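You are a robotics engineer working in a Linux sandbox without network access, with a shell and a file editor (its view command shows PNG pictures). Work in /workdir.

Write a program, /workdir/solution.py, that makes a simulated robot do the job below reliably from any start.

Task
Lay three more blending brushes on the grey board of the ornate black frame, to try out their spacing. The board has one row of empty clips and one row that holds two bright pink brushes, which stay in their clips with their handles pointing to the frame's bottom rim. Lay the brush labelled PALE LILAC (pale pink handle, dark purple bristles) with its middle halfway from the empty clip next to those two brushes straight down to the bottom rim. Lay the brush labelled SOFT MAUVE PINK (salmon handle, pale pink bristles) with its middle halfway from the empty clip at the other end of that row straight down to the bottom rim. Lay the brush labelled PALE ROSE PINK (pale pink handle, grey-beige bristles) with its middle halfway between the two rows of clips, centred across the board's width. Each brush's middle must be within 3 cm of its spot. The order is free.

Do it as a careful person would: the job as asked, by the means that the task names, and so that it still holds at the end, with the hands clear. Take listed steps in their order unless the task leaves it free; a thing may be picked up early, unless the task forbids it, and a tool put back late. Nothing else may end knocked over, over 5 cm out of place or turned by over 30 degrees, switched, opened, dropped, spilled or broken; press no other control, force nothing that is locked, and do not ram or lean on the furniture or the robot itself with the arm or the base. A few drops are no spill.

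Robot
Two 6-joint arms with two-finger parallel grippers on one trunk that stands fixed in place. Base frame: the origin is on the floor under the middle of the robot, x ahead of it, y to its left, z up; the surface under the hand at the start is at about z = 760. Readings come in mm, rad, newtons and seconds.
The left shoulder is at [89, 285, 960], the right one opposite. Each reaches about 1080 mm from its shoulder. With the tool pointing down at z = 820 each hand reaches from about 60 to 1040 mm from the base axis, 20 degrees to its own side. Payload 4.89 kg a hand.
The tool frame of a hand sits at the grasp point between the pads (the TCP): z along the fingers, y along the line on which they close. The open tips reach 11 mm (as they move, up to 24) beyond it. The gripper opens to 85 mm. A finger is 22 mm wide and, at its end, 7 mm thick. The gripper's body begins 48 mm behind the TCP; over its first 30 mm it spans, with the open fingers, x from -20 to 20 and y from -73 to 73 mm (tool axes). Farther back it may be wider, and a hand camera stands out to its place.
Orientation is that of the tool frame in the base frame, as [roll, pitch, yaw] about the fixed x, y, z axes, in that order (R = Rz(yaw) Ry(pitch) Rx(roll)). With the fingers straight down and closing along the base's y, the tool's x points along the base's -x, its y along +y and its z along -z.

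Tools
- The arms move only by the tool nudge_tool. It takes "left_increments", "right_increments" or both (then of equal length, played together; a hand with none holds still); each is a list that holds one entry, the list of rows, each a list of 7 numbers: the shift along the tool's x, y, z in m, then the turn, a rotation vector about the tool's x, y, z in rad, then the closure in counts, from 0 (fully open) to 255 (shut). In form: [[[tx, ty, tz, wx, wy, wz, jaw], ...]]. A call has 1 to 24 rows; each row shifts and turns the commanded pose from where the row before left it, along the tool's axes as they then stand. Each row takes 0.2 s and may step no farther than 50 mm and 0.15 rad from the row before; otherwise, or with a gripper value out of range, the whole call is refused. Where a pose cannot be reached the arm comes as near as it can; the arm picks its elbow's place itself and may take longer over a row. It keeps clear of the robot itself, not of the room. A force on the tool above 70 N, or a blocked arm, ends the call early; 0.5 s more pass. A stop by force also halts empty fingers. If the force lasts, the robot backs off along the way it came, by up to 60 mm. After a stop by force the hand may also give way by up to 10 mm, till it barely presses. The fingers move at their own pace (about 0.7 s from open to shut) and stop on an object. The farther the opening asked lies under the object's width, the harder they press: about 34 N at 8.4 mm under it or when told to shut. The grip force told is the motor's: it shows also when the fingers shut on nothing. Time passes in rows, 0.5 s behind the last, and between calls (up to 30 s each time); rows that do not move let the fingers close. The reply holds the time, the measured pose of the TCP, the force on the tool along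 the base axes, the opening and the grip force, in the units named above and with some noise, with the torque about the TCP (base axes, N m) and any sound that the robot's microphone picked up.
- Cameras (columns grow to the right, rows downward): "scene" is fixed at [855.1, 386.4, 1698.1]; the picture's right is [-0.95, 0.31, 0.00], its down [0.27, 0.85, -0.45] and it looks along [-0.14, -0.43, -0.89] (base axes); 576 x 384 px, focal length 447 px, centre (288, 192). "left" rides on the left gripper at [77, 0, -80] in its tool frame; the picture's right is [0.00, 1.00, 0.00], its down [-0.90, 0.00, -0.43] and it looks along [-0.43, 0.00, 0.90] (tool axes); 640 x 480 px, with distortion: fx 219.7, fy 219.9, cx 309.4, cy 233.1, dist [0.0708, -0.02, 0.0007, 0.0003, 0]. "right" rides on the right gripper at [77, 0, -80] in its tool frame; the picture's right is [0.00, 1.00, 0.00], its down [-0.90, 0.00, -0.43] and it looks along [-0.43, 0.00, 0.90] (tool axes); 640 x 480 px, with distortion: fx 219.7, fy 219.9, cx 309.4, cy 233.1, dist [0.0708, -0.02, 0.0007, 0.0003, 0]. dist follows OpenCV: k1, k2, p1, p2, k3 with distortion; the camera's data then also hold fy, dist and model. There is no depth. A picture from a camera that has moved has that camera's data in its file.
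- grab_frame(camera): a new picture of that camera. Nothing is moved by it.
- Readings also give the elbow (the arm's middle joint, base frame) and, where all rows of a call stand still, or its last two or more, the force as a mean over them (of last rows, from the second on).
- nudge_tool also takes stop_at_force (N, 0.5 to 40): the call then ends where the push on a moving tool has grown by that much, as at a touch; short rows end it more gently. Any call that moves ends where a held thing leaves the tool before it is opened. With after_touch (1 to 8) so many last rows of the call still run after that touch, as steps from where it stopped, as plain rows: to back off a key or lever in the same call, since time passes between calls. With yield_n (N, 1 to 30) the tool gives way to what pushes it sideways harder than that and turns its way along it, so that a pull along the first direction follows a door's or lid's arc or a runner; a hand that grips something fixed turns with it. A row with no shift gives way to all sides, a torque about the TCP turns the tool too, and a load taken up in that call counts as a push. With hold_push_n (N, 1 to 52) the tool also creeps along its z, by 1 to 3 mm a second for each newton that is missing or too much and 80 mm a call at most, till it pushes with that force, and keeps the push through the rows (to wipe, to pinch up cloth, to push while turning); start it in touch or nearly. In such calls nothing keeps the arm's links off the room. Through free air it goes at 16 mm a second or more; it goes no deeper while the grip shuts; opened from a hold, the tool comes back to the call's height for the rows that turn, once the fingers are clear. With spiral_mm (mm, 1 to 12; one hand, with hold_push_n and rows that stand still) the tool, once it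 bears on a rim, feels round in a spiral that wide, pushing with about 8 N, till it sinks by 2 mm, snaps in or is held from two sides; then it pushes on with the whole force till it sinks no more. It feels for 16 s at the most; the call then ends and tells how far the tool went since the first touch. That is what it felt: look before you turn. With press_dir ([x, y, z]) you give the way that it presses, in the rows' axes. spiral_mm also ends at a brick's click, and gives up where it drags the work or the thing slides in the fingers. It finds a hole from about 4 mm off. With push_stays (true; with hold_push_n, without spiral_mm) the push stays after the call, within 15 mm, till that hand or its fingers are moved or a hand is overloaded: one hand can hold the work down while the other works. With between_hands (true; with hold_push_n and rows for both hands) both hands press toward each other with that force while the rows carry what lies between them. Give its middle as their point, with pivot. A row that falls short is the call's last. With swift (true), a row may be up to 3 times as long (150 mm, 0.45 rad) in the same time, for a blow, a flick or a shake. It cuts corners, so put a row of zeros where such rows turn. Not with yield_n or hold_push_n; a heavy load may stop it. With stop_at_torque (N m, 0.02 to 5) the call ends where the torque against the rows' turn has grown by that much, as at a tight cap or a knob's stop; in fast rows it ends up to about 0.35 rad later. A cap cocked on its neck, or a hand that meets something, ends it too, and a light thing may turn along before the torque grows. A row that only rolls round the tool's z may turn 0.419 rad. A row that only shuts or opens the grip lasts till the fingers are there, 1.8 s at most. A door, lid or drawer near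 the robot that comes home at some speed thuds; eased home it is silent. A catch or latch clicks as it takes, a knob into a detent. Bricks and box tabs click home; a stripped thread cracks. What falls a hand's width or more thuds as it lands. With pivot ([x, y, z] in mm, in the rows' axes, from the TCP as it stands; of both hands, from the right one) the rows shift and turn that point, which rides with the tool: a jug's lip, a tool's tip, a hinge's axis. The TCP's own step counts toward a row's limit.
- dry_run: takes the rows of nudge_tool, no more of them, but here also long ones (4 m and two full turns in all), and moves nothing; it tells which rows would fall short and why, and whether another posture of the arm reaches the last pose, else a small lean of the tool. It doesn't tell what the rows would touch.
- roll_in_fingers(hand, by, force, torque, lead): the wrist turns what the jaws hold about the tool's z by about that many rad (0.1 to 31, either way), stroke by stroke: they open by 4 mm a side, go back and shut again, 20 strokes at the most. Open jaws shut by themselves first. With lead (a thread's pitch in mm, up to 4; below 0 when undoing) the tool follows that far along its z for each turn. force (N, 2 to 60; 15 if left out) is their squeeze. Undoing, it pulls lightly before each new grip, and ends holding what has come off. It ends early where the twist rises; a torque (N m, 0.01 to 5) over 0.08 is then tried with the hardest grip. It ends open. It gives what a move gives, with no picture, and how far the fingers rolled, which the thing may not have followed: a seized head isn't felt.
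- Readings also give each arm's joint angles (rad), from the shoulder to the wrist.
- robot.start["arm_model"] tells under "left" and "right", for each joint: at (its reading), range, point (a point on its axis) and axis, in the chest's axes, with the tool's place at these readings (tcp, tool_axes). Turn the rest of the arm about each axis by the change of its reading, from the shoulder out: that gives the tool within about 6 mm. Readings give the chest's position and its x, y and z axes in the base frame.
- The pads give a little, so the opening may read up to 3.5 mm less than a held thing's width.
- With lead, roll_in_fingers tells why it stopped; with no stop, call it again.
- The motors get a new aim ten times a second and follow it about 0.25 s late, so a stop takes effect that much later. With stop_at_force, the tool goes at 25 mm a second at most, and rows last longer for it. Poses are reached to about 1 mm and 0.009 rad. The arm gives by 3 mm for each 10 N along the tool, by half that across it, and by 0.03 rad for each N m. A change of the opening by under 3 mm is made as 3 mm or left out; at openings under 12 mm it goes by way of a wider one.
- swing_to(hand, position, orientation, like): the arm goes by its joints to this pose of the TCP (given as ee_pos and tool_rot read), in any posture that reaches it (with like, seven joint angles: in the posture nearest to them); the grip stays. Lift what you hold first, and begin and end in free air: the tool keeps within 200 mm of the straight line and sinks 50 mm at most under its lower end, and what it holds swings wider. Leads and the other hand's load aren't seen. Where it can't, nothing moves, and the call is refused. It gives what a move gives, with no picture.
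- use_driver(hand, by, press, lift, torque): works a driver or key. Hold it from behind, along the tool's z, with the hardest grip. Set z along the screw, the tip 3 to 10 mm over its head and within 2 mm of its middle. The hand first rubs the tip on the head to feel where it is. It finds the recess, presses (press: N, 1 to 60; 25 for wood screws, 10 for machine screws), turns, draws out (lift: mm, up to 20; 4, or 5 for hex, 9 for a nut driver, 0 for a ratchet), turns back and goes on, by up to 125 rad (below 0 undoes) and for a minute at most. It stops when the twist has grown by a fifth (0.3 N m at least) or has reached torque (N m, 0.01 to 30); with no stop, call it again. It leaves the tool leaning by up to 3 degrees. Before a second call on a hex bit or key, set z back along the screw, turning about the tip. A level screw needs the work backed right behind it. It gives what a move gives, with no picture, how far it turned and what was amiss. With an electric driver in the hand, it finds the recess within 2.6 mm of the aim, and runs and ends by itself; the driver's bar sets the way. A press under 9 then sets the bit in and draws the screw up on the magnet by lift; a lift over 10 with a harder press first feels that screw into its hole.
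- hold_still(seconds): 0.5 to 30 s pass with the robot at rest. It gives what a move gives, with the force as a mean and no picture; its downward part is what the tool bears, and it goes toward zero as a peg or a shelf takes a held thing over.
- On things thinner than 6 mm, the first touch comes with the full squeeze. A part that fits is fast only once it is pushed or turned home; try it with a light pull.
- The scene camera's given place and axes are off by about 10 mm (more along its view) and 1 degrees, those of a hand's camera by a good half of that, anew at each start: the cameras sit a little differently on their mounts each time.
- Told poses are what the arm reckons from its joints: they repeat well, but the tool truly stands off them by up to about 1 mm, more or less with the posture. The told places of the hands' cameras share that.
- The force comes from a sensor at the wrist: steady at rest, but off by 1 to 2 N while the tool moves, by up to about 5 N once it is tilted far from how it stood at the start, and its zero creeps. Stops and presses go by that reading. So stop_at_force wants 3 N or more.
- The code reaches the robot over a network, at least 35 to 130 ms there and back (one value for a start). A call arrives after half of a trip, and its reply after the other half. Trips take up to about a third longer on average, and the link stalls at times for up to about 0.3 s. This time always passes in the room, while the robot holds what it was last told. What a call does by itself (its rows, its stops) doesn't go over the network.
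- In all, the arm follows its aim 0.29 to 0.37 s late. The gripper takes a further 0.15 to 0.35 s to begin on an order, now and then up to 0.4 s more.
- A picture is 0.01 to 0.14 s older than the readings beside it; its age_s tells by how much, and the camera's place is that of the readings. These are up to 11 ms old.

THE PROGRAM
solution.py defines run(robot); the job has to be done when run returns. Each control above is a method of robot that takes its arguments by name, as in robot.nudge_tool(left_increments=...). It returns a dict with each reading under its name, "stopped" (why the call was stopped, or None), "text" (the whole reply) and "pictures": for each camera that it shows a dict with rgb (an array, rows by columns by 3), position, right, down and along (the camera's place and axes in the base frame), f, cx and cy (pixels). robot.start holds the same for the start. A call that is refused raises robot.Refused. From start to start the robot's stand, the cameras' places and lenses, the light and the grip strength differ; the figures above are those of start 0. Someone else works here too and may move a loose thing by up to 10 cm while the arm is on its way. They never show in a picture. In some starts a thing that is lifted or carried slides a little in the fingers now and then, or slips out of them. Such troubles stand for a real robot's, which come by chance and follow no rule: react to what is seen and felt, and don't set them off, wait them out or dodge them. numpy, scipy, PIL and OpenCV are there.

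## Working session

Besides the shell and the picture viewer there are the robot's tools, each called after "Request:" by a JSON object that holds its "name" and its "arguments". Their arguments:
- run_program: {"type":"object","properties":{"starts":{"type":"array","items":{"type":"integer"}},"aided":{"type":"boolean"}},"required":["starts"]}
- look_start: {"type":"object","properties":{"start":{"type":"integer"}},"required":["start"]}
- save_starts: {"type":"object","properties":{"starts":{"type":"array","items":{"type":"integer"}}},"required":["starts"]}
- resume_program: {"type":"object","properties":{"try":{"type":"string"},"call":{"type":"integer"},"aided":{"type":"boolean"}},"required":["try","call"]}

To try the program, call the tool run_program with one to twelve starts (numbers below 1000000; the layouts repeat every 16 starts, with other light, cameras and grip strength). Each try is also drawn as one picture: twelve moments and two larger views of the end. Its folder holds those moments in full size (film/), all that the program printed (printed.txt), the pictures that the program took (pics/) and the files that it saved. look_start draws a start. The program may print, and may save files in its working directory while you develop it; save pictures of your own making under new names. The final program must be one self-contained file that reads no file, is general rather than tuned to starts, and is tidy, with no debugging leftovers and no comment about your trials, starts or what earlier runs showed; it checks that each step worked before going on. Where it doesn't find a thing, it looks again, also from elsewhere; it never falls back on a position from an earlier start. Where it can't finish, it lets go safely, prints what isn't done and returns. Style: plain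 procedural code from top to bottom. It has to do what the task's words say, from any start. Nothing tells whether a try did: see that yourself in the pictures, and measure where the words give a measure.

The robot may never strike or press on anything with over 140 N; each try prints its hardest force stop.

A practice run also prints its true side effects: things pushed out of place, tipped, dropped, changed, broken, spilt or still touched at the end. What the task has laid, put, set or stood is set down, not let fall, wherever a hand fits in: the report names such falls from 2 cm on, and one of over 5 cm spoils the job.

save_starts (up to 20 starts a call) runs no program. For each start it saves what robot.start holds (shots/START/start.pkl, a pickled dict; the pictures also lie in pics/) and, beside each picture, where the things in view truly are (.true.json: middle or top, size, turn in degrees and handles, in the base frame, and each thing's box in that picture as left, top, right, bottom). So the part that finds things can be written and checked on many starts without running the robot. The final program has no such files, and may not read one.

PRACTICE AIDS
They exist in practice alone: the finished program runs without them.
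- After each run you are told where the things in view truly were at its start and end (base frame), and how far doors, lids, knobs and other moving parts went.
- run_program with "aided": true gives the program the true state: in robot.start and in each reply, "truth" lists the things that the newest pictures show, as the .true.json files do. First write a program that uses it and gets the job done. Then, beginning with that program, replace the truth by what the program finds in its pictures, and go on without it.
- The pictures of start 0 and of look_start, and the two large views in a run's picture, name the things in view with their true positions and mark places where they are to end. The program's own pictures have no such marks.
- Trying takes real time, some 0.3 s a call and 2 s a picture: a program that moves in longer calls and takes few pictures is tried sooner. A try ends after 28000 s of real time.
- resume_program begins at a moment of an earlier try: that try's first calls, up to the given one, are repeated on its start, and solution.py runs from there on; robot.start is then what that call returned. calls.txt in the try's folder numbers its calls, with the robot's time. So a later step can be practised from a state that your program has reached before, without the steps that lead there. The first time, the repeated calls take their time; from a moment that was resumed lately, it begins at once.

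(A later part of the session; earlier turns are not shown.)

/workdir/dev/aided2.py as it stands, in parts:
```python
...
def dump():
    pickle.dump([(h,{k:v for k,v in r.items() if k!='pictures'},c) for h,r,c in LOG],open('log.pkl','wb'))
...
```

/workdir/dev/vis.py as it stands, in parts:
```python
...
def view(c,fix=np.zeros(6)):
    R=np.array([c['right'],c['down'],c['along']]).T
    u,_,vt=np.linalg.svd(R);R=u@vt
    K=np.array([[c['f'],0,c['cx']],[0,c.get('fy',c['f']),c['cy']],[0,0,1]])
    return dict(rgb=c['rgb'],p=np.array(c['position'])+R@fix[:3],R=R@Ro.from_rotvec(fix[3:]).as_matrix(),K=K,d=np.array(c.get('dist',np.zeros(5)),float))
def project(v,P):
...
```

View /workdir/dev/a.png

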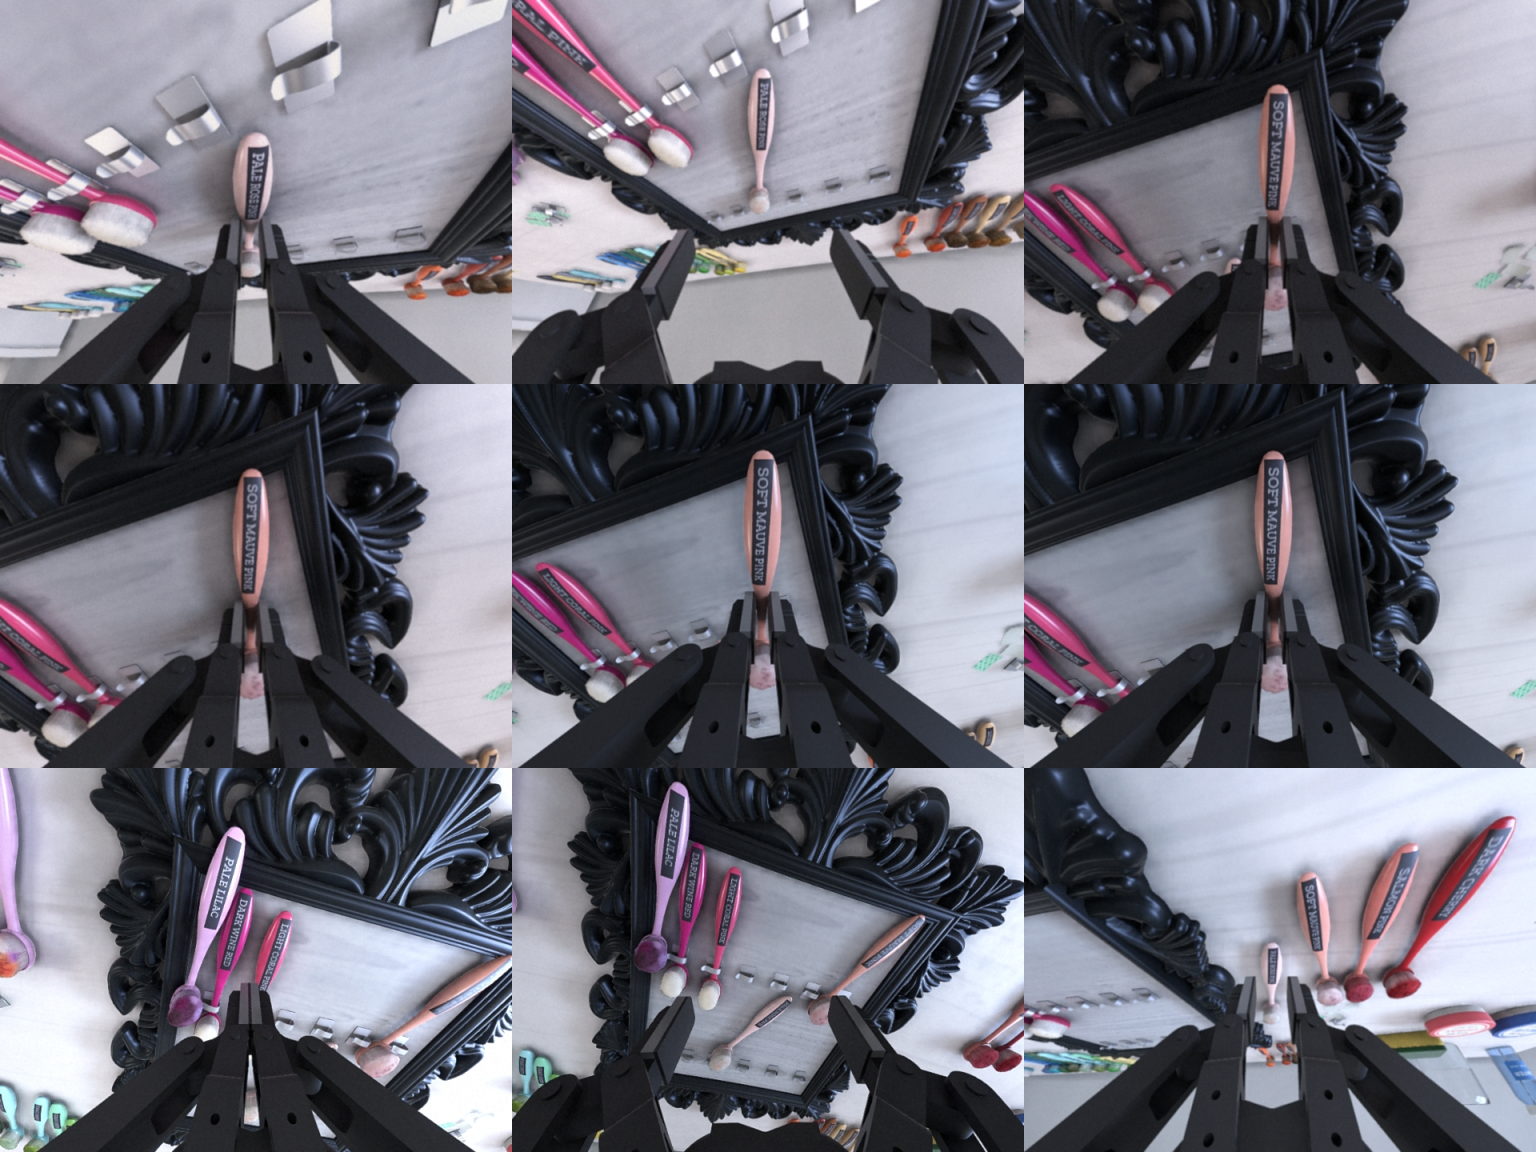

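```bash
cd /workdir
cat > dev/p1.py <<'E'
"""Lay three labelled blending brushes on the grey board of the ornate frame.

Lengths are in mm and angles in rad. A brush's pose is [x, y, z, yaw, pitch]:
the middle of its axis and the way from its handle to its head. Places on the
board are (u, v): u up from the bottom rim, v to the left of the centre line.
"""
import itertools

import cv2
import numpy as np
from scipy import ndimage
from scipy.optimize import least_squares
from scipy.spatial.transform import Rotation

TABLE_Z = 760.0

# A blending brush: half width and half thickness at stations along its axis.
STATIONS = [-74.5, -73, -70, -62, -52, -42, -32, -22, -12, 0, 12, 24, 37, 40, 46, 56, 66, 72, 74.5]
HALF_WIDTH = [0.5, 3.2, 5.2, 7.7, 9.3, 9.9, 9.5, 8.3, 6.5, 4.5, 3.4, 3.0, 3.0, 6.3, 10.3, 12.2, 10.3, 6.3, 0.5]
HALF_THICK = [0.5, 2.0, 3.2, 4.5, 5.3, 5.6, 5.4, 4.9, 4.2, 3.4, 2.9, 2.7, 2.7, 3.0, 3.0, 3.0, 3.0, 3.0, 0.5]
HALF_LENGTH = 74.5
HEAD_START, HEAD_MIDDLE, HEAD_TOP = 37.0, 56.0, 18.0
AXIS_HEIGHT = 5.5

# Tints (red over green, blue over green, lightness) of handles and bristles.
BRUSHES = {
    "PALE ROSE PINK": {"handle": (0.075, 0.005), "bristles": (0.01, -0.02, 0.8)},
    "SOFT MAUVE PINK": {"handle": (0.14, -0.02), "bristles": (0.07, 0.015, 0.85)},
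    "PALE LILAC": {"handle": (0.12, 0.11), "bristles": (0.22, 0.18, 0.4)},
}

# The frame and its clips (half sizes along u and v).
BOARD_HEIGHT, FRAME_HEIGHT = 9.0, 18.0
CLIP_PLATE, CLIP_TONGUE, CLIP_HEIGHT = (12.0, 8.0), (4.0, 10.0), 12.0


# ------------------------------------------------------------------ pictures

def heading(yaw, pitch=0.0):
    """Columns: forward, left and up of something turned by yaw, nose up by pitch."""
    cy, sy, cp, sp = np.cos(yaw), np.sin(yaw), np.cos(pitch), np.sin(pitch)
    return np.array([[cy * cp, -sy, -cy * sp], [sy * cp, cy, -sy * sp], [sp, 0.0, cp]])


def wrap(angle):
    return (angle + np.pi) % (2 * np.pi) - np.pi


def tints(rgb):
    """Red over green, blue over green and lightness, with the colour cast taken out."""
    img = cv2.GaussianBlur(np.asarray(rgb, np.float32), (0, 0), 0.6)
    px = img[::3, ::3].reshape(-1, 3)
    level = max(np.percentile(px[:, 1], 85), 10.0)
    plain = px[(px[:, 1] > 0.5 * level) & (px.max(1) < 250) & (np.ptp(px, axis=1) < 0.25 * px[:, 1])]
    if len(plain) > 100:
        img = img / np.median(plain / plain[:, 1:2], axis=0)
    r, g, b = np.moveaxis(img / level, 2, 0)
    return np.dstack([(r - g) / (r + g + 0.15), (b - g) / (b + g + 0.15), (r + g + b) / 3]).astype(np.float32)


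def make_view(picture, tool=None):
    """A picture with its camera; tool is (place, axes, opening) of the gripper it rides on."""
    u, _, vt = np.linalg.svd(np.array([picture["right"], picture["down"], picture["along"]], float).T)
    lens = np.array([[picture["f"], 0, picture["cx"]], [0, picture.get("fy", picture["f"]), picture["cy"]], [0, 0, 1.0]])
    return {"tints": tints(picture["rgb"]), "place": np.array(picture["position"], float), "axes": u @ vt,
            "lens": lens, "dist": np.array(picture.get("dist", np.zeros(5)), float), "tool": tool}


def remount(view, error):
    """The view with its camera shifted and turned by the error of its mount."""
    return dict(view, place=view["place"] + view["axes"] @ error[:3],
                axes=view["axes"] @ Rotation.from_rotvec(error[3:]).as_matrix())


def project(view, points):
    q = (points - view["place"]) @ view["axes"]
    x, y = (np.clip(q[..., i] / np.maximum(q[..., 2], 1.0), -3, 3) for i in (0, 1))
    k1, k2, p1, p2, k3 = view["dist"]
    r2 = x * x + y * y
    radial = 1 + r2 * (k1 + r2 * (k2 + r2 * k3))
    bent = np.stack([x * radial + 2 * p1 * x * y + p2 * (r2 + 2 * x * x),
                     y * radial + 2 * p2 * x * y + p1 * (r2 + 2 * y * y)], -1)
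    pixels = bent * np.diag(view["lens"])[:2] + view["lens"][:2, 2]
    pixels[r2 > 3.2] = -9
    return pixels


def rays(view, pixels):
    flat = cv2.undistortPoints(pixels.reshape(-1, 1, 2), view["lens"], view["dist"]).reshape(-1, 2)
    return np.c_[flat, np.ones(len(flat))] @ view["axes"].T


def behind_gripper(view, points):
    """Which points the hand's own fingers and body hide from its camera."""
    place, axes, opening = view["tool"]
    eye = (view["place"] - place) @ axes
    way = (points - view["place"]) @ axes
    tip = np.interp(opening, [25, 60, 85], [24, 20, 11])
    hidden = np.zeros(points.shape[:-1], bool)
    for face in (13.0, -13.0):
        share = (face - eye[0]) / np.minimum(way[..., 0], -1e-3)
        y, z = np.abs(eye[1] + share * way[..., 1]), eye[2] + share * way[..., 2]
        inner = np.interp(z, [-45, -30, -15], [-1, opening / 2 - 14, opening / 2 - 4])
        outer = opening / 2 + np.interp(z, [-50, -15, tip], [70, 28, 12])
        hidden |= (share < 1) & (z < tip + 5) & (y > inner) & (y < outer)
    return hidden


def sample(view, points):
    """The tints at a two-dimensional array of points, and which of them are in sight."""
    pixels = project(view, points).astype(np.float32)
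    seen = ((pixels > 2) & (pixels < np.array(view["tints"].shape[1::-1]) - 3)).all(-1)
    if view["tool"] is not None:
        seen &= ~behind_gripper(view, points)
    return cv2.remap(view["tints"], pixels, None, cv2.INTER_LINEAR), seen


def grid(origin, yaw, along, across):
    """A level grid of points around origin."""
    axes = heading(yaw)
    return np.asarray(origin, float) + along[:, None, None] * axes[:, 0] + across[None, :, None] * axes[:, 1]


def mount_error(views, centre):
    """How a hand camera truly sits, from features seen in several views; None if too few agree."""
    steps = np.arange(-260, 260, 0.7)
    points = grid(centre, 0.0, steps, steps)
    sift = cv2.SIFT_create(3000, contrastThreshold=0.015)
    features = []
    for view in views:
        top, seen = sample(view, points)
        grey = (np.sqrt(np.clip(top[..., 2] / 1.2, 0, 1)) * 255).astype(np.uint8)
        keys, marks = sift.detectAndCompute(grey, cv2.erode(seen.astype(np.uint8), np.ones((15, 15))))
        at = np.array([[k.pt[1] * 0.7, k.pt[0] * 0.7, 0] for k in keys]).reshape(-1, 3) + points[0, 0]
        features.append((at, project(view, at), marks))
    pairs = []
    for i, j in itertools.combinations([k for k, f in enumerate(features) if len(f[0]) > 10], 2):
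        (at_i, px_i, marks_i), (at_j, px_j, marks_j) = features[i], features[j]
        near = (np.abs(at_i[:, None, 0] - at_j[:, 0]) < 25) & (np.abs(at_i[:, None, 1] - at_j[:, 1]) < 25)
        found = cv2.BFMatcher().knnMatch(marks_i, marks_j, k=2, mask=near.astype(np.uint8))
        good = np.array([(m[0].queryIdx, m[0].trainIdx) for m in found
                         if len(m) == 2 and m[0].distance < min(0.7 * m[1].distance, 260)])
        if len(good) > 5:
            pairs.append((i, j, px_i[good[:, 0]], px_j[good[:, 1]]))
    if len(pairs) < 3:
        return None
    spread = np.array([4, 4, 4, 0.01, 0.01, 0.01])

    def gaps(error):
        fixed = [remount(view, error) for view in views]
        out = []
        for i, j, px_i, px_j in pairs:
            normal = np.cross(rays(fixed[i], px_i), rays(fixed[j], px_j))
            out.append(normal @ (fixed[j]["place"] - fixed[i]["place"]) / np.linalg.norm(normal, axis=1))
        return np.concatenate(out)

    error = robust_fit(gaps, np.zeros(6), np.zeros(6), spread, (4.0, 1.5, 0.6))
    return error if (np.abs(gaps(error)) < 0.8).sum() > 80 else None


def robust_fit(misses, first, prior, spread, scales):
    """Least squares that shrugs off misses far over the scale and stays near the prior."""
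    def cost(x, scale):
        miss = misses(x) / scale
        return np.r_[np.sign(miss) * np.sqrt(np.log1p(miss ** 2)), (x - prior) / spread]

    x = np.array(first, float)
    for scale in scales:
        x = least_squares(cost, x, x_scale=spread, args=(scale,), max_nfev=25).x
    return x


def steepest_fall(profiles, offsets, reach):
    """Where each profile falls most over twice `reach` samples, and by how much."""
    smooth = ndimage.gaussian_filter1d(profiles, reach / 2, axis=1, mode="nearest")
    fall = smooth[:, :-2 * reach] - smooth[:, 2 * reach:]
    inner = offsets[reach:-reach]
    best = np.argmax(fall * (1 - 0.3 * (inner / inner[-1]) ** 2), axis=1)
    return inner[best], fall[np.arange(len(best)), best]


# ----------------------------------------------------------------- the board

def on_board(board, u, v, height=0.0):
    return board["origin"] + heading(board["yaw"]) @ [u, v, height]


def to_board(board, points):
    return (points - board["origin"]) @ heading(board["yaw"])


def find_board(views):
    """The light rectangle inside a black rim; its bottom is the end with the bright pink handles."""
    points = grid([0, 0, TABLE_Z + BOARD_HEIGHT], 0.0, np.arange(400, 1350, 2.0), np.arange(-600, 600, 2.0))
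    total, count = np.zeros(points.shape), np.zeros(points.shape[:2])
    for view in views:
        top, seen = sample(view, points)
        total += top * seen[..., None]
        count += seen
    top = total / np.maximum(count, 1)[..., None]
    pink = (top[..., 0] > 0.22) & (top[..., 1] > 0.02)
    light = ((top[..., 2] > 0.33) | pink).astype(np.uint8)
    black = (count > 0) & (light == 0)
    patches, n = ndimage.label(cv2.morphologyEx(light, cv2.MORPH_OPEN,
                                                cv2.getStructuringElement(cv2.MORPH_ELLIPSE, (15, 15))))
    best, best_share = None, 0.75
    for k in range(1, n + 1):
        if not 7000 < (patches == k).sum() < 35000:
            continue
        patch = ndimage.binary_fill_holes(ndimage.binary_dilation(patches == k, iterations=3, mask=light > 0))
        corners = cv2.boxPoints(cv2.minAreaRect(points[patch][:, :2].astype(np.float32))).astype(float)
        short, long = sorted([corners[1] - corners[0], corners[2] - corners[1]], key=np.linalg.norm)
        length, width = np.linalg.norm(long), np.linalg.norm(short)
        offset = points[..., :2] - corners.mean(0)
        beyond = np.maximum(np.abs(offset @ long) / length - length / 2, np.abs(offset @ short) / width - width / 2)
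        rim = (beyond > 3) & (beyond < 14) & (count > 0)
        handles = pink & (beyond < 0)
        if rim.sum() < 500 or handles.sum() < 100 or black[rim].mean() < best_share:
            continue
        up = -np.sign(offset[handles].mean(0) @ long) * long
        best_share = black[rim].mean()
        best = {"origin": np.r_[corners.mean(0) - up / 2, TABLE_Z + BOARD_HEIGHT],
                "yaw": np.arctan2(up[1], up[0]), "length": length, "width": width}
    return best


def fit_board(views, board, resize):
    """Snap the board's outline to the rim's inner edge; also tells what share of the edge agreed."""
    along = np.linspace(0.03, 0.97, 40)
    ones = np.ones_like(along)
    u = np.r_[0 * ones, ones, along, along]
    v = np.r_[along, along, 0 * ones, ones] - 0.5
    outward = np.repeat([[-1.0, 0, 0], [1, 0, 0], [0, -1, 0], [0, 1, 0]], len(along), axis=0)

    def outline(x):
        return x[:3] + np.c_[u * x[4], v * x[5], 0 * u] @ heading(x[3]).T

    x = prior = np.r_[board["origin"], board["yaw"], board["length"], board["width"]]
    spread = np.array([30, 30, 1e-3, 0.1, 60, 60] if resize else [3, 3, 1e-3, 0.01, 1e-3, 1e-3])
    share = 0.0
    for span in (14.0, 5.0) if resize else (6.0,):
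        offsets = np.linspace(-span, span, 57)
        edge, normal = outline(x), outward @ heading(x[3]).T
        index, goal, in_sight = [], [], 0
        for view in views:
            top, seen = sample(view, edge[:, None] + offsets[:, None] * normal[:, None])
            usable = seen.all(1) & (top[..., 0].max(1) < 0.07)
            shift, fall = steepest_fall(top[..., 2], offsets, 6)
            keep = np.flatnonzero(usable & (fall > 0.1) & (top[:, -8:, 2].min(1) < 0.3))
            index.extend(keep)
            goal.extend(edge[keep] + shift[keep, None] * normal[keep])
            in_sight += usable.sum()
        if len(index) < 12:
            return board, 0.0

        def misses(x):
            return ((outline(x)[index] - goal) * normal[index]).sum(1)

        x = robust_fit(misses, x, prior, spread, (span / 3, 1.0))
        share = (np.abs(misses(x)) < 2.5).sum() / in_sight
    return dict(board, origin=x[:3], yaw=x[3], length=x[4], width=x[5]), share


def find_clips(views, board, brushes):
    """The (u, v) of the clips that no brush covers, by the outline of their plates."""
    step = 0.5
    us, vs = np.arange(5, board["length"] - 5, step), np.arange(5, board["width"] - 5, step) - board["width"] / 2
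    points = grid(on_board(board, 0, 0, 0.7), board["yaw"], us, vs)
    edges, weight = np.zeros((2,) + points.shape[:2]), np.zeros(points.shape[:2])
    for view in views:
        top, seen = sample(view, points)
        way = view["place"] - points
        worth = ndimage.minimum_filter(seen, 9) * way[..., 2] / np.linalg.norm(way, axis=-1) ** 2
        shade = np.log(top[..., 2] + 0.05)
        edges[0] += worth * np.minimum(np.abs(ndimage.gaussian_filter(shade, (1.2, 3), (1, 0))) / 0.03, 1)
        edges[1] += worth * np.minimum(np.abs(ndimage.gaussian_filter(shade, (3, 1.2), (0, 1))) / 0.03, 1)
        weight += worth
    edges /= np.maximum(weight, 1e-9)
    nu, nv = (round(half / step) for half in CLIP_PLATE)
    ends = ndimage.uniform_filter1d(edges[0], 2 * nv + 1, axis=1)
    sides = ndimage.uniform_filter1d(edges[1], 2 * nu + 1, axis=0)
    score = np.zeros(weight.shape)
    score[nu:-nu, nv:-nv] = (ends[:-2 * nu, nv:-nv] * ends[2 * nu:, nv:-nv]
                             * sides[nu:-nu, :-2 * nv] * sides[nu:-nu, 2 * nv:]) ** 0.25
    for pose in brushes:
        score[brush_distance(pose, points) < 11] = 0
    clips = []
    while score.max() > 0.25:
        i, j = np.unravel_index(np.argmax(score), score.shape)
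        clips.append((us[i], vs[j], score[i, j]))
        score[np.ix_(np.abs(us - us[i]) < 40, np.abs(vs - vs[j]) < 26)] = 0
    return np.array(clips).reshape(-1, 3)


# --------------------------------------------------------------- the brushes

def half_width(s):
    return np.interp(s, STATIONS, HALF_WIDTH)


def half_thick(s):
    return np.interp(s, STATIONS, HALF_THICK)


def brush_distance(pose, points):
    """About how far points lie outside a brush's outline, seen from above."""
    local = (points[..., :2] - pose[:2]) @ heading(pose[3])[:2, :2]
    side, end = np.abs(local[..., 1]) - half_width(local[..., 0]), np.abs(local[..., 0]) - HALF_LENGTH
    return np.where(end > 0, np.hypot(end, np.maximum(side, 0)), side)


def rough_brushes(view, centre, radius):
    """Level poses at which the picture shows the shape of a pink, red or purple handle."""
    step = 1.5
    steps = np.arange(-radius - 80, radius + 80, step)
    points = grid(centre, 0.0, steps, steps)
    top, seen = sample(view, points)
    pinkish = np.clip((top[..., 0] - 0.025) / 0.045, 0, 1) * np.clip((top[..., 2] + top[..., 0] - 0.35) / 0.15, 0, 1)
    dark = np.clip((0.6 - top[..., 2]) / 0.2, 0, 1) * (1 - pinkish)
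    pinkish, dark = (pinkish * seen).astype(np.float32), (dark * seen).astype(np.float32)
    patch = np.stack(np.meshgrid(*[np.arange(-54, 55) * step] * 2, indexing="ij"), -1)
    yaws = np.radians(np.arange(-180, 180, 4))
    scores = []
    for yaw in yaws:
        s, t = np.moveaxis(patch @ heading(yaw)[:2, :2], 2, 0)
        outside = np.abs(t) - half_width(s)
        zones = ((pinkish, (s > -8) & (s < 34) & (outside < -0.3)),
                 (pinkish, (s > -8) & (s < 32) & (outside > 2) & (outside < 6)),
                 (pinkish, (s > -66) & (s < -12) & (outside < 0) & (np.abs(t) > 4.5)),
                 (dark, (s > -68) & (s < -18) & (np.abs(t) < 3)))
        neck, beside, grip, label = (cv2.filter2D(img, -1, (zone / zone.sum()).astype(np.float32))
                                     for img, zone in zones)
        scores.append(np.maximum(neck - beside, 0) * np.sqrt(np.maximum(grip, 0)) * (0.6 + 0.4 * label))
    score, which = np.max(scores, axis=0), np.argmax(scores, axis=0)
    score[np.abs(points[..., :2] - centre[:2]).max(-1) > radius] = 0
    poses = []
    while score.max() > 0.2 and len(poses) < 16:
        at = np.unravel_index(np.argmax(score), score.shape)
        poses.append(np.r_[points[at], yaws[which[at]], 0.0])
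        score[brush_distance(poses[-1], points) < 4] = 0
    return poses


def brush_tints(views, pose):
    """The tint of the brush's neck and that of its bristles (NaN where out of sight)."""
    axes = heading(pose[3], pose[4])
    neck = [[s, t, 1.5] for s in np.linspace(-4, 28, 17) for t in (-1.2, 0, 1.2)]
    head = [[HEAD_MIDDLE + s, t, HEAD_TOP - 3] for s in np.linspace(-7, 9, 7) for t in np.linspace(-4.5, 4.5, 5)]
    result = []
    for local in (neck, head):
        looks = [sample(view, (pose[:3] + np.array(local) @ axes.T)[None]) for view in views]
        values = np.concatenate([top[seen] for top, seen in looks])
        result.append(np.median(values, axis=0) if len(values) > 8 else np.full(3, np.nan))
    return result


def silhouette(pose, eye):
    """Points on the outline of handle and neck as seen from eye, and their outward normals."""
    axes = heading(pose[3], pose[4])
    eye = (eye - pose[:3]) @ axes
    s = np.tile(np.arange(-68.0, 34, 3), 2)
    side = np.repeat([1.0, -1.0], len(s) // 2)
    ny, nz = side * eye[2] / np.hypot(*eye[1:]), -side * eye[1] / np.hypot(*eye[1:])
    a, b = half_width(s), half_thick(s)
    size = np.hypot(a * ny, b * nz)
    points, normals = np.c_[s, a * a * ny / size, b * b * nz / size], np.c_[0 * s, ny, nz]
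    tip_centre, tip_size = np.array([4 - HALF_LENGTH, 0, 0]), np.array([4.0, 4.8, 3.0])
    sight = (eye - tip_centre) / np.linalg.norm(eye - tip_centre)
    tip_normals = np.array([[-1.0, t, 0] for t in np.linspace(-0.4, 0.4, 7)])
    tip_normals -= np.outer(tip_normals @ sight, sight)
    tip_normals /= np.linalg.norm(tip_normals, axis=1, keepdims=True)
    tips = tip_centre + tip_size ** 2 * tip_normals / np.linalg.norm(tip_size * tip_normals, axis=1, keepdims=True)
    return pose[:3] + np.r_[points, tips] @ axes.T, np.r_[normals, tip_normals] @ axes.T


def fit_brush(views, prior, handle, spread, spans=(6.0, 4.0, 3.0)):
    """Snap a pose to the edges of the handle's colour; also tells the worst view's share of agreeing edge."""
    pose, share = np.array(prior, float), 0.0
    handle = np.asarray(handle[:2], float)
    for span in spans:
        offsets = np.arange(-span, span + 0.1, 0.2)
        edges = []
        for view in views:
            edge, normal = silhouette(pose, view["place"])
            top, seen = sample(view, edge[:, None] + offsets[:, None] * normal[:, None])
            strength = top[..., :2] @ handle / (handle @ handle)
            alike = np.interp(strength, [0.1, 1.0, 1.8, 2.8], [0, 1, 1, 0])
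            shift, fall = steepest_fall(alike * np.clip((top[..., 2] + top[..., 0] - 0.15) / 0.3, 0, 1), offsets, 5)
            keep = seen.all(1) & (fall > 0.2)
            edges.append((view["place"], keep, (edge + shift[:, None] * normal)[keep], normal[keep], seen.all(1).sum()))
        if min(keep.sum() for _, keep, _, _, _ in edges) < 8:
            return pose, 0.0

        def misses(x):
            return [((silhouette(x, eye)[0][keep] - goal) * normal).sum(1) for eye, keep, goal, normal, _ in edges]

        pose = robust_fit(lambda x: np.concatenate(misses(x)), pose, prior, np.array(spread), (span / 6,))
        share = min((np.abs(miss) < 0.9).sum() / max(e[4], 25) for miss, e in zip(misses(pose), edges))
    return pose, share
E
cat > dev/t1.py <<'E'
import sys,glob,pickle,time
from p1 import *
np.set_printoptions(precision=1,suppress=True,linewidth=220)
def load(d):
    L=pickle.load(open(d+'/log.pkl','rb'));out=[]
    for h,r,c in L:
        tool=None if h=='scene' else (np.array(r[h+'_ee_pos']),Rotation.from_euler('xyz',r[h+'_tool_rot']).as_matrix(),r[h+'_opening'])
        out.append(dict(make_view(c,tool),cam=h,tag=r['tag'],truth=r['truth'],i=r['i']))
    return out
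if __name__=='__main__':
  E={}
  for d in sorted(glob.glob('runs/004_*')):
    V=load(d);g=np.array(V[0]['truth'][1]['top'])
    b0=find_board(V[:1]);print(d,b0['origin']-g,np.degrees(b0['yaw']).round(1),round(b0['length']),round(b0['width']))
    for h in ('left','right'):
        S=[v for v in V if v['cam']==h and v['tag']=='survey'];t=time.time()
        e=mount_error(S,on_board(b0,80,80 if h=='left' else -80));E[d,h]=e
        S=[remount(v,e) for v in S];b=find_board(S)
        if b is None: print('none');b=b0
        b,sh=fit_board(S,b,True)
        pk=[np.r_[g+[26,-73,6],-.02,0],np.r_[g+[33,-38,6],.03,0]]+[np.r_[S[0]['truth'][k]['centre'],np.radians(S[0]['truth'][k]['yaw']),0] for k in (2,4)]
        c=find_clips(S,b,pk)
        print('  ',h,e[:3],np.degrees(e[3:]),(b['origin']-g)[:2],np.array([np.degrees(b['yaw']),b['length'],b['width'],sh*100]),round(time.time()-t,1))
        if h=='left':print('      ',' '.join('%.1f,%.1f(%d)'%(*(on_board(b,*x[:2])-g+[846,-32,0])[:2],x[2]*100) for x in sorted(c,key=lambda x:(x[0]>180,x[1]))))
  pickle.dump(E,open('dev/E.pkl','wb'))
E
python3 dev/t1.py
```

```text
runs/004_start0 [-48. -10.   0.] 0.0 312 260
   left [-1.1  5.3 22.2] [-0.1  0.4 -0.3] [-48.1  11.9] [  0.2 304.2 269.4  78.9] 1.2
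       
   right [-2.   3.3 -0.1] [-0.2  0.2 -0.4] [-49.5  22.4] [  0.4 311.5 253.2  97.4] 1.1
runs/004_start10 [-56.  18.   0.] 0.0 304 252
   left [-1.7  0.3 -0.4] [0.4 0.1 0.2] [-48.8  22.5] [ -0.  306.7 248.9  99.2] 0.9
       
   right [-3.6 -2.6 -1.2] [0.1 0.2 0.5] [-47.5  21.9] [ -0.4 303.9 248.4  94.5] 1.0
runs/004_start11 [-56.4  20.9   0. ] -1.0 307 256
   left [-1.  -4.7 -8.2] [-0.7 -0.2 -0.2] [-47.8  22.1] [  0.  301.9 246.   98.7] 1.1
       
   right [ 3.6 -2.9  6.7] [ 0.1  0.  -0.5] [-48.9  21.3] [  0.3 308.8 251.1  97.1] 1.1
runs/004_start12 [-38.  31.   0.] 0.0 308 258
   left [-4.6 -4.5  5.2] [0.2 0.3 0.1] [-48.5  10. ] [  0.4 306.4 270.5  78.6] 1.0
       
   right [3.6 4.8 4.4] [-0.1  0.2 -0.2] [-49.2  22.2] [  0.3 309.1 251.8  94.9] 1.0
runs/004_start2 [-46.  25.   0.] 0.0 304 258
   left [ 1.2 -2.9  0.5] [-0.1 -0.4  0.5] [-47.6  21.7] [  0.5 305.3 249.6  95. ] 1.0
       
   right [-6.8  5.3 -6.3] [ 0.5  0.2 -0.3] [-49.7  23. ] [  0.5 310.9 252.8  91.3] 1.0
runs/004_start3 [-28.9  -1.3   0. ] 0.6 311 261
   left [-0.2 -7.   7.1] [-0.4  0.2 -0.7] [-46.7  11.1] [  0.2 304.8 269.4  77.6] 1.0
       
   right [-2.4  2.7 -2.3] [ 0.5 -0.1 -0.3] [-49.3  22.4] [  0.3 309.8 252.3  96. ] 1.0
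runs/004_start4 [-48.  23.   0.] 0.0 308 258
   left [-2.6 -7.3  8. ] [-0.5  0.6 -0.5] [-47.3  23.5] [  0.6 300.7 244.3  93.3] 1.1
       
   right [-4.7  2.3 -6.5] [-0.4 -0.3  0.2] [-48.7  22.1] [ -0.2 305.4 249.1  91.4] 1.1
runs/004_start5 [-73.1  21.4   0. ] -0.6 310 258
   left [-1.8  2.3  4.2] [-0.4 -0.1 -0.3] [-49.5  20.5] [ -0.3 308.4 250.8  98.3] 1.0
       
   right [-4.   1.1 -8.2] [ 0.1  0.4 -0.6] [-49.   21.9] [  0.2 308.  251.   96. ] 1.1
runs/004_start6 [-54.4  32.8   0. ] -1.0 310 259
   left [-0.3 -5.3  1.5] [-0.6 -0.2 -0.1] [-47.9  22.2] [  0.4 303.3 247.6  93.6] 1.0
       
   right [ 3.9  2.9 -4.6] [ 0.1 -0.1  0.2] [-48.3  22.6] [ -0.1 308.3 251.   98. ] 1.1
runs/004_start7 [-52.   3.   0.] 0.0 306 258
   left [-0.3 -1.3  4.1] [-0.2  0.3 -0.2] [-48.   21.5] [  0.3 301.4 244.7  98.3] 1.0
       946.0,-118.6(27) 866.9,-88.5(38) 917.9,-84.7(63) 815.7,-52.7(40) 904.1,-36.3(59) 902.5,2.7(72) 902.3,41.7(65) 901.1,78.2(45) 1055.5,-111.6(51) 1055.8,-75.1(57) 1050.7,-42.1(48) 1053.0,3.4(56) 1048.2,47.4(53) 1052.5,92.4(41)
   right [-5.8  9.5  6.3] [-1.   0.1 -0.1] [-49.7  21.2] [  0.1 305.7 249.2  96.3] 1.1
runs/004_start8 [-64.  -9.   0.] 0.0 310 258
   left [ 3.5 -1.7  0.4] [ 0.3  0.1 -0. ] [-48.3  11.1] [  0.2 305.  269.6  83. ] 1.1
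       
   right [ 4.1 -3.2 -4. ] [-0.1  0.3 -0. ] [-48.6  22.2] [ -0.1 308.3 251.2  97.3] 1.0
runs/004_start9 [-60.  19.   0.] 0.0 314 254
   left [-0.6  2.4  7.6] [-0.1 -0.2 -0.1] [-49.1  21.1] [  0.3 304.9 249.4  92.7] 0.9
       
   right [-1.5 -2.6  2.7] [-0.2  0.3  0.3] [-49.8  23. ] [ -0.  306.4 250.5  94.4] 1.0/workdir/dev/p1.py:283: RuntimeWarning: invalid value encountered in power
  score[nu:-nu, nv:-nv] = (ends[:-2 * nu, nv:-nv] * ends[2 * nu:, nv:-nv]
```

```bash
cd /workdir; cat > dev/t2.py <<'E'
from t1 import *
np.set_printoptions(precision=2)
def matches(views,centre):
    steps = np.arange(-260, 260, 0.7)
    points = grid(centre, 0.0, steps, steps)
    sift = cv2.SIFT_create(3000, contrastThreshold=0.015)
    features = []
    for view in views:
        top, seen = sample(view, points)
        grey = (np.sqrt(np.clip(top[..., 2] / 1.2, 0, 1)) * 255).astype(np.uint8)
        keys, marks = sift.detectAndCompute(grey, cv2.erode(seen.astype(np.uint8), np.ones((15, 15))))
        at = np.array([[k.pt[1] * 0.7, k.pt[0] * 0.7, 0] for k in keys]).reshape(-1, 3) + points[0, 0]
        features.append((at, project(view, at), marks))
    pairs = []
    for i, j in itertools.combinations([k for k, f in enumerate(features) if len(f[0]) > 10], 2):
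        if np.linalg.norm(views[i]['place']-views[j]['place'])<40: continue
        (at_i, px_i, marks_i), (at_j, px_j, marks_j) = features[i], features[j]
        near = (np.abs(at_i[:, None, 0] - at_j[:, 0]) < 25) & (np.abs(at_i[:, None, 1] - at_j[:, 1]) < 25)
        found = cv2.BFMatcher().knnMatch(marks_i, marks_j, k=2, mask=near.astype(np.uint8))
        good = np.array([(m[0].queryIdx, m[0].trainIdx) for m in found if len(m) == 2 and m[0].distance < min(0.7 * m[1].distance, 260)])
        if len(good) > 5: pairs.append((i, j, px_i[good[:, 0]], px_j[good[:, 1]]))
    return pairs
def rem(v,e):
    v=remount(v,e[:6])
    if len(e)>6:
        K=v['lens'].copy();K[0,0]*=1+e[6];K[1,1]*=1+e[6];K[:2,2]+=e[7:9];v['lens']=K;v['dist']=v['dist']+[e[9],0,0,0,0]
    return v
def solve(views,pairs,n):
    spread=np.array([4,4,4,.01,.01,.01,.02,3,3,.01])[:n]
    def gaps(e,P=False):
        F=[rem(v,e) for v in views];o=[];Z=[]
        for i,j,a,b in pairs:
            da,db=rays(F[i],a),rays(F[j],b);nn=np.cross(da,db);B=F[j]['place']-F[i]['place']
            o.append(nn@B/np.linalg.norm(nn,axis=1))
            Z.append(F[i]['place'][2]+da[:,2]*(np.cross(B,db)*nn).sum(1)/(nn*nn).sum(1))
        return np.concatenate(Z if P else o)
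    e=robust_fit(gaps,np.zeros(n),np.zeros(n),spread,(4,1.5,.6));g=gaps(e)
    print('    ',len(g),e[:3],np.degrees(e[3:6]),e[6:]*[100,1,1,100] if n>6 else '',np.median(abs(g)).round(3),np.percentile(gaps(e,1)[abs(g)<.8],[25,50,75]))
    return e
if __name__=='__main__':
  for d in ['runs/004_start%d'%k for k in (0,4,11,7)]:
    V=load(d);g=np.array(V[0]['truth'][1]['top'])
    for h in ('left','right'):
        print(d,h)
        S=[v for v in V if v['cam']==h and v['tag'] in('survey','close','hover','laid')]
        P=matches(S,g+[30,22+(80 if h=='left' else -80),0])
        solve(S,P,6);solve(S,P,10);solve(S,[p for p in P if p[1]<4],10)
E
python3 dev/t2.py
```

```text
runs/004_start0 left
     1125 [-1.13  5.78 21.77] [-0.03  0.38 -0.18]  0.334 [768.84 770.46 773.14]
     1125 [-1.33  5.88 21.69] [-0.04  0.32 -0.18] [ 0.07 -0.51  0.19 -0.09] 0.332 [768.76 770.51 773.09]
     325 [-1.64  6.8  19.22] [-0.07  0.14  0.15] [ 0.83 -0.89  0.81  0.36] 0.378 [772.26 774.59 777.02]
runs/004_start0 right
     1234 [-2.41  2.05  1.37] [-0.28  0.2   0.04]  0.362 [772.22 776.32 780.33]
     1234 [-2.44  1.44  2.28] [-0.19  0.12  0.04] [-0.32 -0.31 -0.93 -0.09] 0.341 [771.57 775.42 779.8 ]
     540 [-2.13  3.42 -0.12] [-0.2   0.27 -0.53] [-0.16 -0.13 -0.27 -0.23] 0.36 [775.69 780.83 783.21]
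runs/004_start4 left
     1229 [-2.62 -3.72  4.4 ] [-0.07  0.52 -0.04]  0.382 [767.82 770.02 773.55]
     1229 [-2.83 -3.69  4.24] [-0.07  0.45 -0.03] [ 0.12 -0.52 -0.07 -0.02] 0.38 [767.95 770.04 773.66]
     340 [-3.06 -4.96  2.67] [-0.7   0.22  0.26] [ 1.49 -0.81  1.59 -0.  ] 0.362 [769.99 772.89 775.18]
runs/004_start4 right
     1470 [-4.56  2.92 -7.01] [-0.37 -0.33  0.14]  0.354 [768.46 771.27 775.07]
     1470 [-4.74  3.18 -7.69] [-0.4  -0.32  0.12] [ 0.42 -0.24  0.39 -0.06] 0.346 [768.71 771.55 775.48]
     756 [-4.63  2.75 -7.65] [-0.55 -0.35  0.09] [ 0.49 -0.33  0.75 -0.05] 0.337 [768.6  771.92 775.5 ]
runs/004_start11 left
     1397 [-0.92 -3.23 -9.27] [-0.52 -0.27 -0.06]  0.552 [767.46 769.98 773.48]
     1397 [-1.44 -3.48 -8.79] [-0.38 -0.35 -0.07] [-0.18 -0.91 -0.69 -0.  ] 0.53 [767.47 769.69 773.21]
     360 [-1.26 -4.22 -8.28] [-0.37 -0.39 -0.07] [-0.28 -0.97 -1.02  0.11] 0.497 [767.21 770.14 773.53]
runs/004_start11 right
     1281 [ 3.39 -3.35  7.6 ] [ 0.11 -0.   -0.18]  0.314 [771.4  775.94 779.88]
     1281 [ 3.29 -3.82  7.86] [ 0.37  0.02 -0.18] [ 0.05  0.02 -1.45  0.16] 0.275 [770.96 775.39 779.51]
     553 [ 3.38 -3.22  6.63] [ 0.17  0.02 -0.36] [ 0.4  -0.12 -0.39  0.08] 0.314 [773.27 777.87 780.35]
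runs/004_start7 left
     1999 [-0.16  1.19  1.48] [0.03 0.2  0.12]  0.435 [766.73 769.23 772.9 ]
     1999 [-0.36  0.91  1.18] [0.18 0.14 0.12] [ 0.29 -0.47 -0.82  0.07] 0.412 [766.55 769.   772.74]
     684 [-0.81  0.81 -0.46] [-0.52  0.12  0.36] [ 1.61 -0.42  2.13 -0.13] 0.357 [770.27 773.52 776.22]
runs/004_start7 right
     1820 [-5.71  9.52  6.59] [-0.99  0.08 -0.02]  0.337 [770.32 773.45 777.74]
     1820 [-5.98  9.57  5.79] [-0.84  0.1  -0.05] [ 0.59 -0.27 -0.43  0.1 ] 0.308 [770.17 773.27 777.71]
     988 [-5.29 10.55  3.57] [-1.16  0.18 -0.56] [ 1.13 -0.14  1.02 -0.06] 0.295 [773.77 777.01 780.7 ]
```

```bash
cd /workdir; python3 - <<'E'
s=open('dev/p1.py').read()
s=s.replace('''    lens = np.array([[picture["f"], 0, picture["cx"]], [0, picture.get("fy", picture["f"]), picture["cy"]], [0, 0, 1.0]])
''','''    lens = np.array([[picture["f"], 0, picture["cx"] - 0.5],
                     [0, picture.get("fy", picture["f"]), picture["cy"] - 0.5], [0, 0, 1.0]])
''')
a=s.index('    spread = np.array([4, 4, 4, 0.01');b=s.index('def robust_fit')
s=s[:a]+'''
    def crossings(error):
        fixed = [remount(view, error) for view in views]
        gaps, places = [], []
        for i, j, px_i, px_j in pairs:
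            ray_i, ray_j, base = rays(fixed[i], px_i), rays(fixed[j], px_j), fixed[j]["place"] - fixed[i]["place"]
            normal = np.cross(ray_i, ray_j)
            square = (normal ** 2).sum(1)
            gaps.append(normal @ base / np.sqrt(square))
            places.append(fixed[i]["place"] + ray_i * ((np.cross(base, ray_j) * normal).sum(1) / square)[:, None])
        return np.concatenate(gaps), np.concatenate(places)

    # Features beside the frame are mostly letters on the brushes, which fix the height.
    lettering = beyond_board(board, crossings(np.zeros(6))[1]) > FRAME_WIDTH

    def misses(error):
        gaps, places = crossings(error)
        return np.r_[gaps, 0.4 * (places[lettering, 2] - TABLE_Z - LABEL_HEIGHT)]

    error = robust_fit(misses, np.zeros(6), np.zeros(6), np.array([5, 5, 10, 0.01, 0.01, 0.01]), (6.0, 2.0, 0.7))
    return error if (np.abs(crossings(error)[0]) < 0.8).sum() > 80 else None


'''+s[b:]
s=s.replace('def mount_error(views, centre):','def mount_error(views, board):')
s=s.replace('''    steps = np.arange(-260, 260, 0.7)
    points = grid(centre, 0.0, steps, steps)
''','''    centre = np.r_[np.mean([view["place"][:2] for view in views], axis=0), TABLE_Z + LABEL_HEIGHT]
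    points = grid(centre, 0.0, np.arange(-200, 280, 0.7), np.arange(-320, 320, 0.7))
''')
s=s.replace('AXIS_HEIGHT = 5.5','AXIS_HEIGHT, LABEL_HEIGHT = 5.5, 10.5').replace('BOARD_HEIGHT, FRAME_HEIGHT = 9.0, 18.0','BOARD_HEIGHT, FRAME_HEIGHT, FRAME_WIDTH = 9.0, 18.0, 70.0')
s=s.replace('''def find_board(views):''','''def beyond_board(board, points):
    """How far points lie outside the board's outline (below 0: inside it)."""
    local = to_board(board, points)
    return np.maximum(np.abs(local[..., 0] - board["length"] / 2) - board["length"] / 2,
                      np.abs(local[..., 1]) - board["width"] / 2)


def find_board(views):''')
s=s.replace('''    score[nu:-nu, nv:-nv] = (ends[:-2 * nu, nv:-nv] * ends[2 * nu:, nv:-nv]
                             * sides[nu:-nu, :-2 * nv] * sides[nu:-nu, 2 * nv:]) ** 0.25''','''    score[nu:-nu, nv:-nv] = np.abs(ends[:-2 * nu, nv:-nv] * ends[2 * nu:, nv:-nv]
                                   * sides[nu:-nu, :-2 * nv] * sides[nu:-nu, 2 * nv:]) ** 0.25''')
open('dev/p1.py','w').write(s)
t=open('dev/t1.py').read()
t=t.replace("on_board(b0,80,80 if h=='left' else -80)","b0")
t=t.replace("    b0=find_board(V[:1]);print(d,b0['origin']-g,np.degrees(b0['yaw']).round(1),round(b0['length']),round(b0['width']))","    b0=find_board(V[:1])")
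t=t.replace("print('  ',h,e[:3],np.degrees(e[3:]),","print(d[14:],h,")
open('dev/t1.py','w').write(t)
E
cat > dev/t3.py <<'E'
from t1 import *
E=pickle.load(open('dev/E.pkl','rb'));ims=[]
for d in ('runs/004_start0','runs/004_start8'):
    V=load(d);g=np.array(V[0]['truth'][1]['top'])
    S=[remount(v,E[d,'left']) for v in V if v['cam']=='left' and v['tag']=='survey']
    P=grid(g,0,np.arange(-80,290,1.),np.arange(-140,190,1.))
    ims.append(np.hstack([(lambda t,s:t[...,2]*(.4+.6*s))(*sample(v,P)) for v in S]))
cv2.imwrite('dev/a.png',np.vstack(ims)*220)
E
python3 dev/t1.py | cut -c1-260 | head -21; python3 dev/t3.py
```

```text
0 left [-48.5  11.6] [  0.1 305.1 270.4  79.9] 1.4
       963.8,-141.3(42) 912.2,-123.9(60) 848.7,-124.0(51) 957.2,-100.8(33) 867.1,-88.0(37) 917.1,-85.4(61) 815.1,-53.6(33) 906.0,-34.4(65) 905.0,4.6(59) 905.4,44.1(53) 903.8,84.1(65) 1003.8,-139.2(32) 1050.3,-138.6(46) 1056.2,-112.1(72) 1057.6,-69.6(45) 1056.1
0 right [-48.5  22.2] [ -0.1 307.  250.5  97.5] 1.3
10 left [-50.   22.8] [ -0.8 311.2 251.1  99.5] 1.2
       863.4,-121.7(26) 909.4,-121.4(57) 957.2,-103.1(39) 865.9,-88.3(40) 917.4,-84.5(74) 812.8,-53.5(40) 904.6,-38.3(52) 904.1,1.2(65) 905.2,41.7(63) 905.8,83.2(46) 815.5,102.0(26) 1059.4,-83.0(53) 1058.4,-47.5(58) 1059.6,-0.5(64) 1059.7,44.5(56) 1060.9,91.5(
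10 right [-48.9  21.8] [  0.2 307.3 250.5  98.2] 1.2
11 left [-48.4  21.7] [ -0.2 304.5 247.9  99.2] 1.1
       909.3,-120.6(52) 957.8,-100.3(31) 867.4,-87.9(38) 917.9,-84.6(61) 815.0,-52.8(43) 905.0,-37.1(62) 903.7,2.4(60) 904.3,40.9(56) 904.5,82.4(50) 1057.5,-44.1(65) 1056.2,1.9(67) 1055.8,46.4(64) 1056.0,91.4(55)
11 right [-47.9  21.2] [ -0.1 304.9 248.8  99. ] 1.1
12 left [-49.1   9.7] [  0.2 308.2 272.4  80.3] 1.1
       867.8,-142.3(46) 964.8,-141.5(37) 913.7,-126.1(60) 821.7,-124.9(56) 958.1,-101.0(32) 866.1,-88.3(39) 916.6,-84.6(63) 814.5,-53.5(37) 905.4,-38.2(64) 904.3,2.3(60) 904.2,39.8(50) 904.1,82.8(54) 1037.8,-142.3(35) 1047.1,-78.2(38) 1059.0,-44.2(65) 1058.8,2
12 right [-48.7  22.3] [  0.1 307.4 250.7  96.9] 1.1
2 left [-48.5  10.2] [  0.  307.2 273.8  81.3] 1.1
       964.1,-144.6(45) 869.6,-142.7(47) 827.6,-142.2(53) 913.6,-127.7(60) 958.0,-99.6(33) 866.0,-88.2(41) 916.5,-83.2(64) 815.5,-53.2(43) 906.0,-36.7(63) 905.0,3.3(64) 905.0,40.8(53) 904.9,83.8(44) 1016.6,-144.6(38) 1057.0,-43.6(60) 1057.0,3.4(61) 1056.0,47.9
2 right [-48.8  23.1] [  0.1 308.5 250.9  93.1] 1.1
3 left [-47.6  11.4] [ -0.2 307.4 269.9  79. ] 1.1
       965.0,-141.6(36) 913.6,-125.4(63) 849.6,-124.2(49) 957.7,-101.0(34) 867.2,-88.3(45) 915.7,-83.4(62) 815.8,-53.1(40) 906.4,-37.9(67) 905.5,2.6(71) 905.6,41.6(53) 906.2,82.6(52) 816.8,99.9(25) 1033.5,-142.3(32) 1059.7,-79.4(52) 1058.3,-45.4(58) 1059.0,1.6
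3 right [-48.9  22.2] [  0.  307.5 250.8  95. ] 1.1
4 left [-49.7  23.1] [ -0.7 307.2 249.   98.3] 1.2
       908.6,-120.7(56) 956.3,-100.3(36) 865.9,-88.2(41) 916.5,-83.3(72) 813.8,-52.1(40) 904.0,-37.7(53) 903.5,2.4(70) 904.4,41.8(59) 904.9,83.3(45) 1056.5,-81.9(45) 1054.9,-44.9(55) 1056.4,0.6(63) 1055.0,45.6(54) 1057.5,91.1(46)
4 right [-49.7  22.1] [  0.4 309.  251.2  92.1] 1.1[ WARN:0@1.053] global loadsave.cpp:1063 imwrite_ Unsupported depth image for selected encoder is fallbacked to CV_8U.
```

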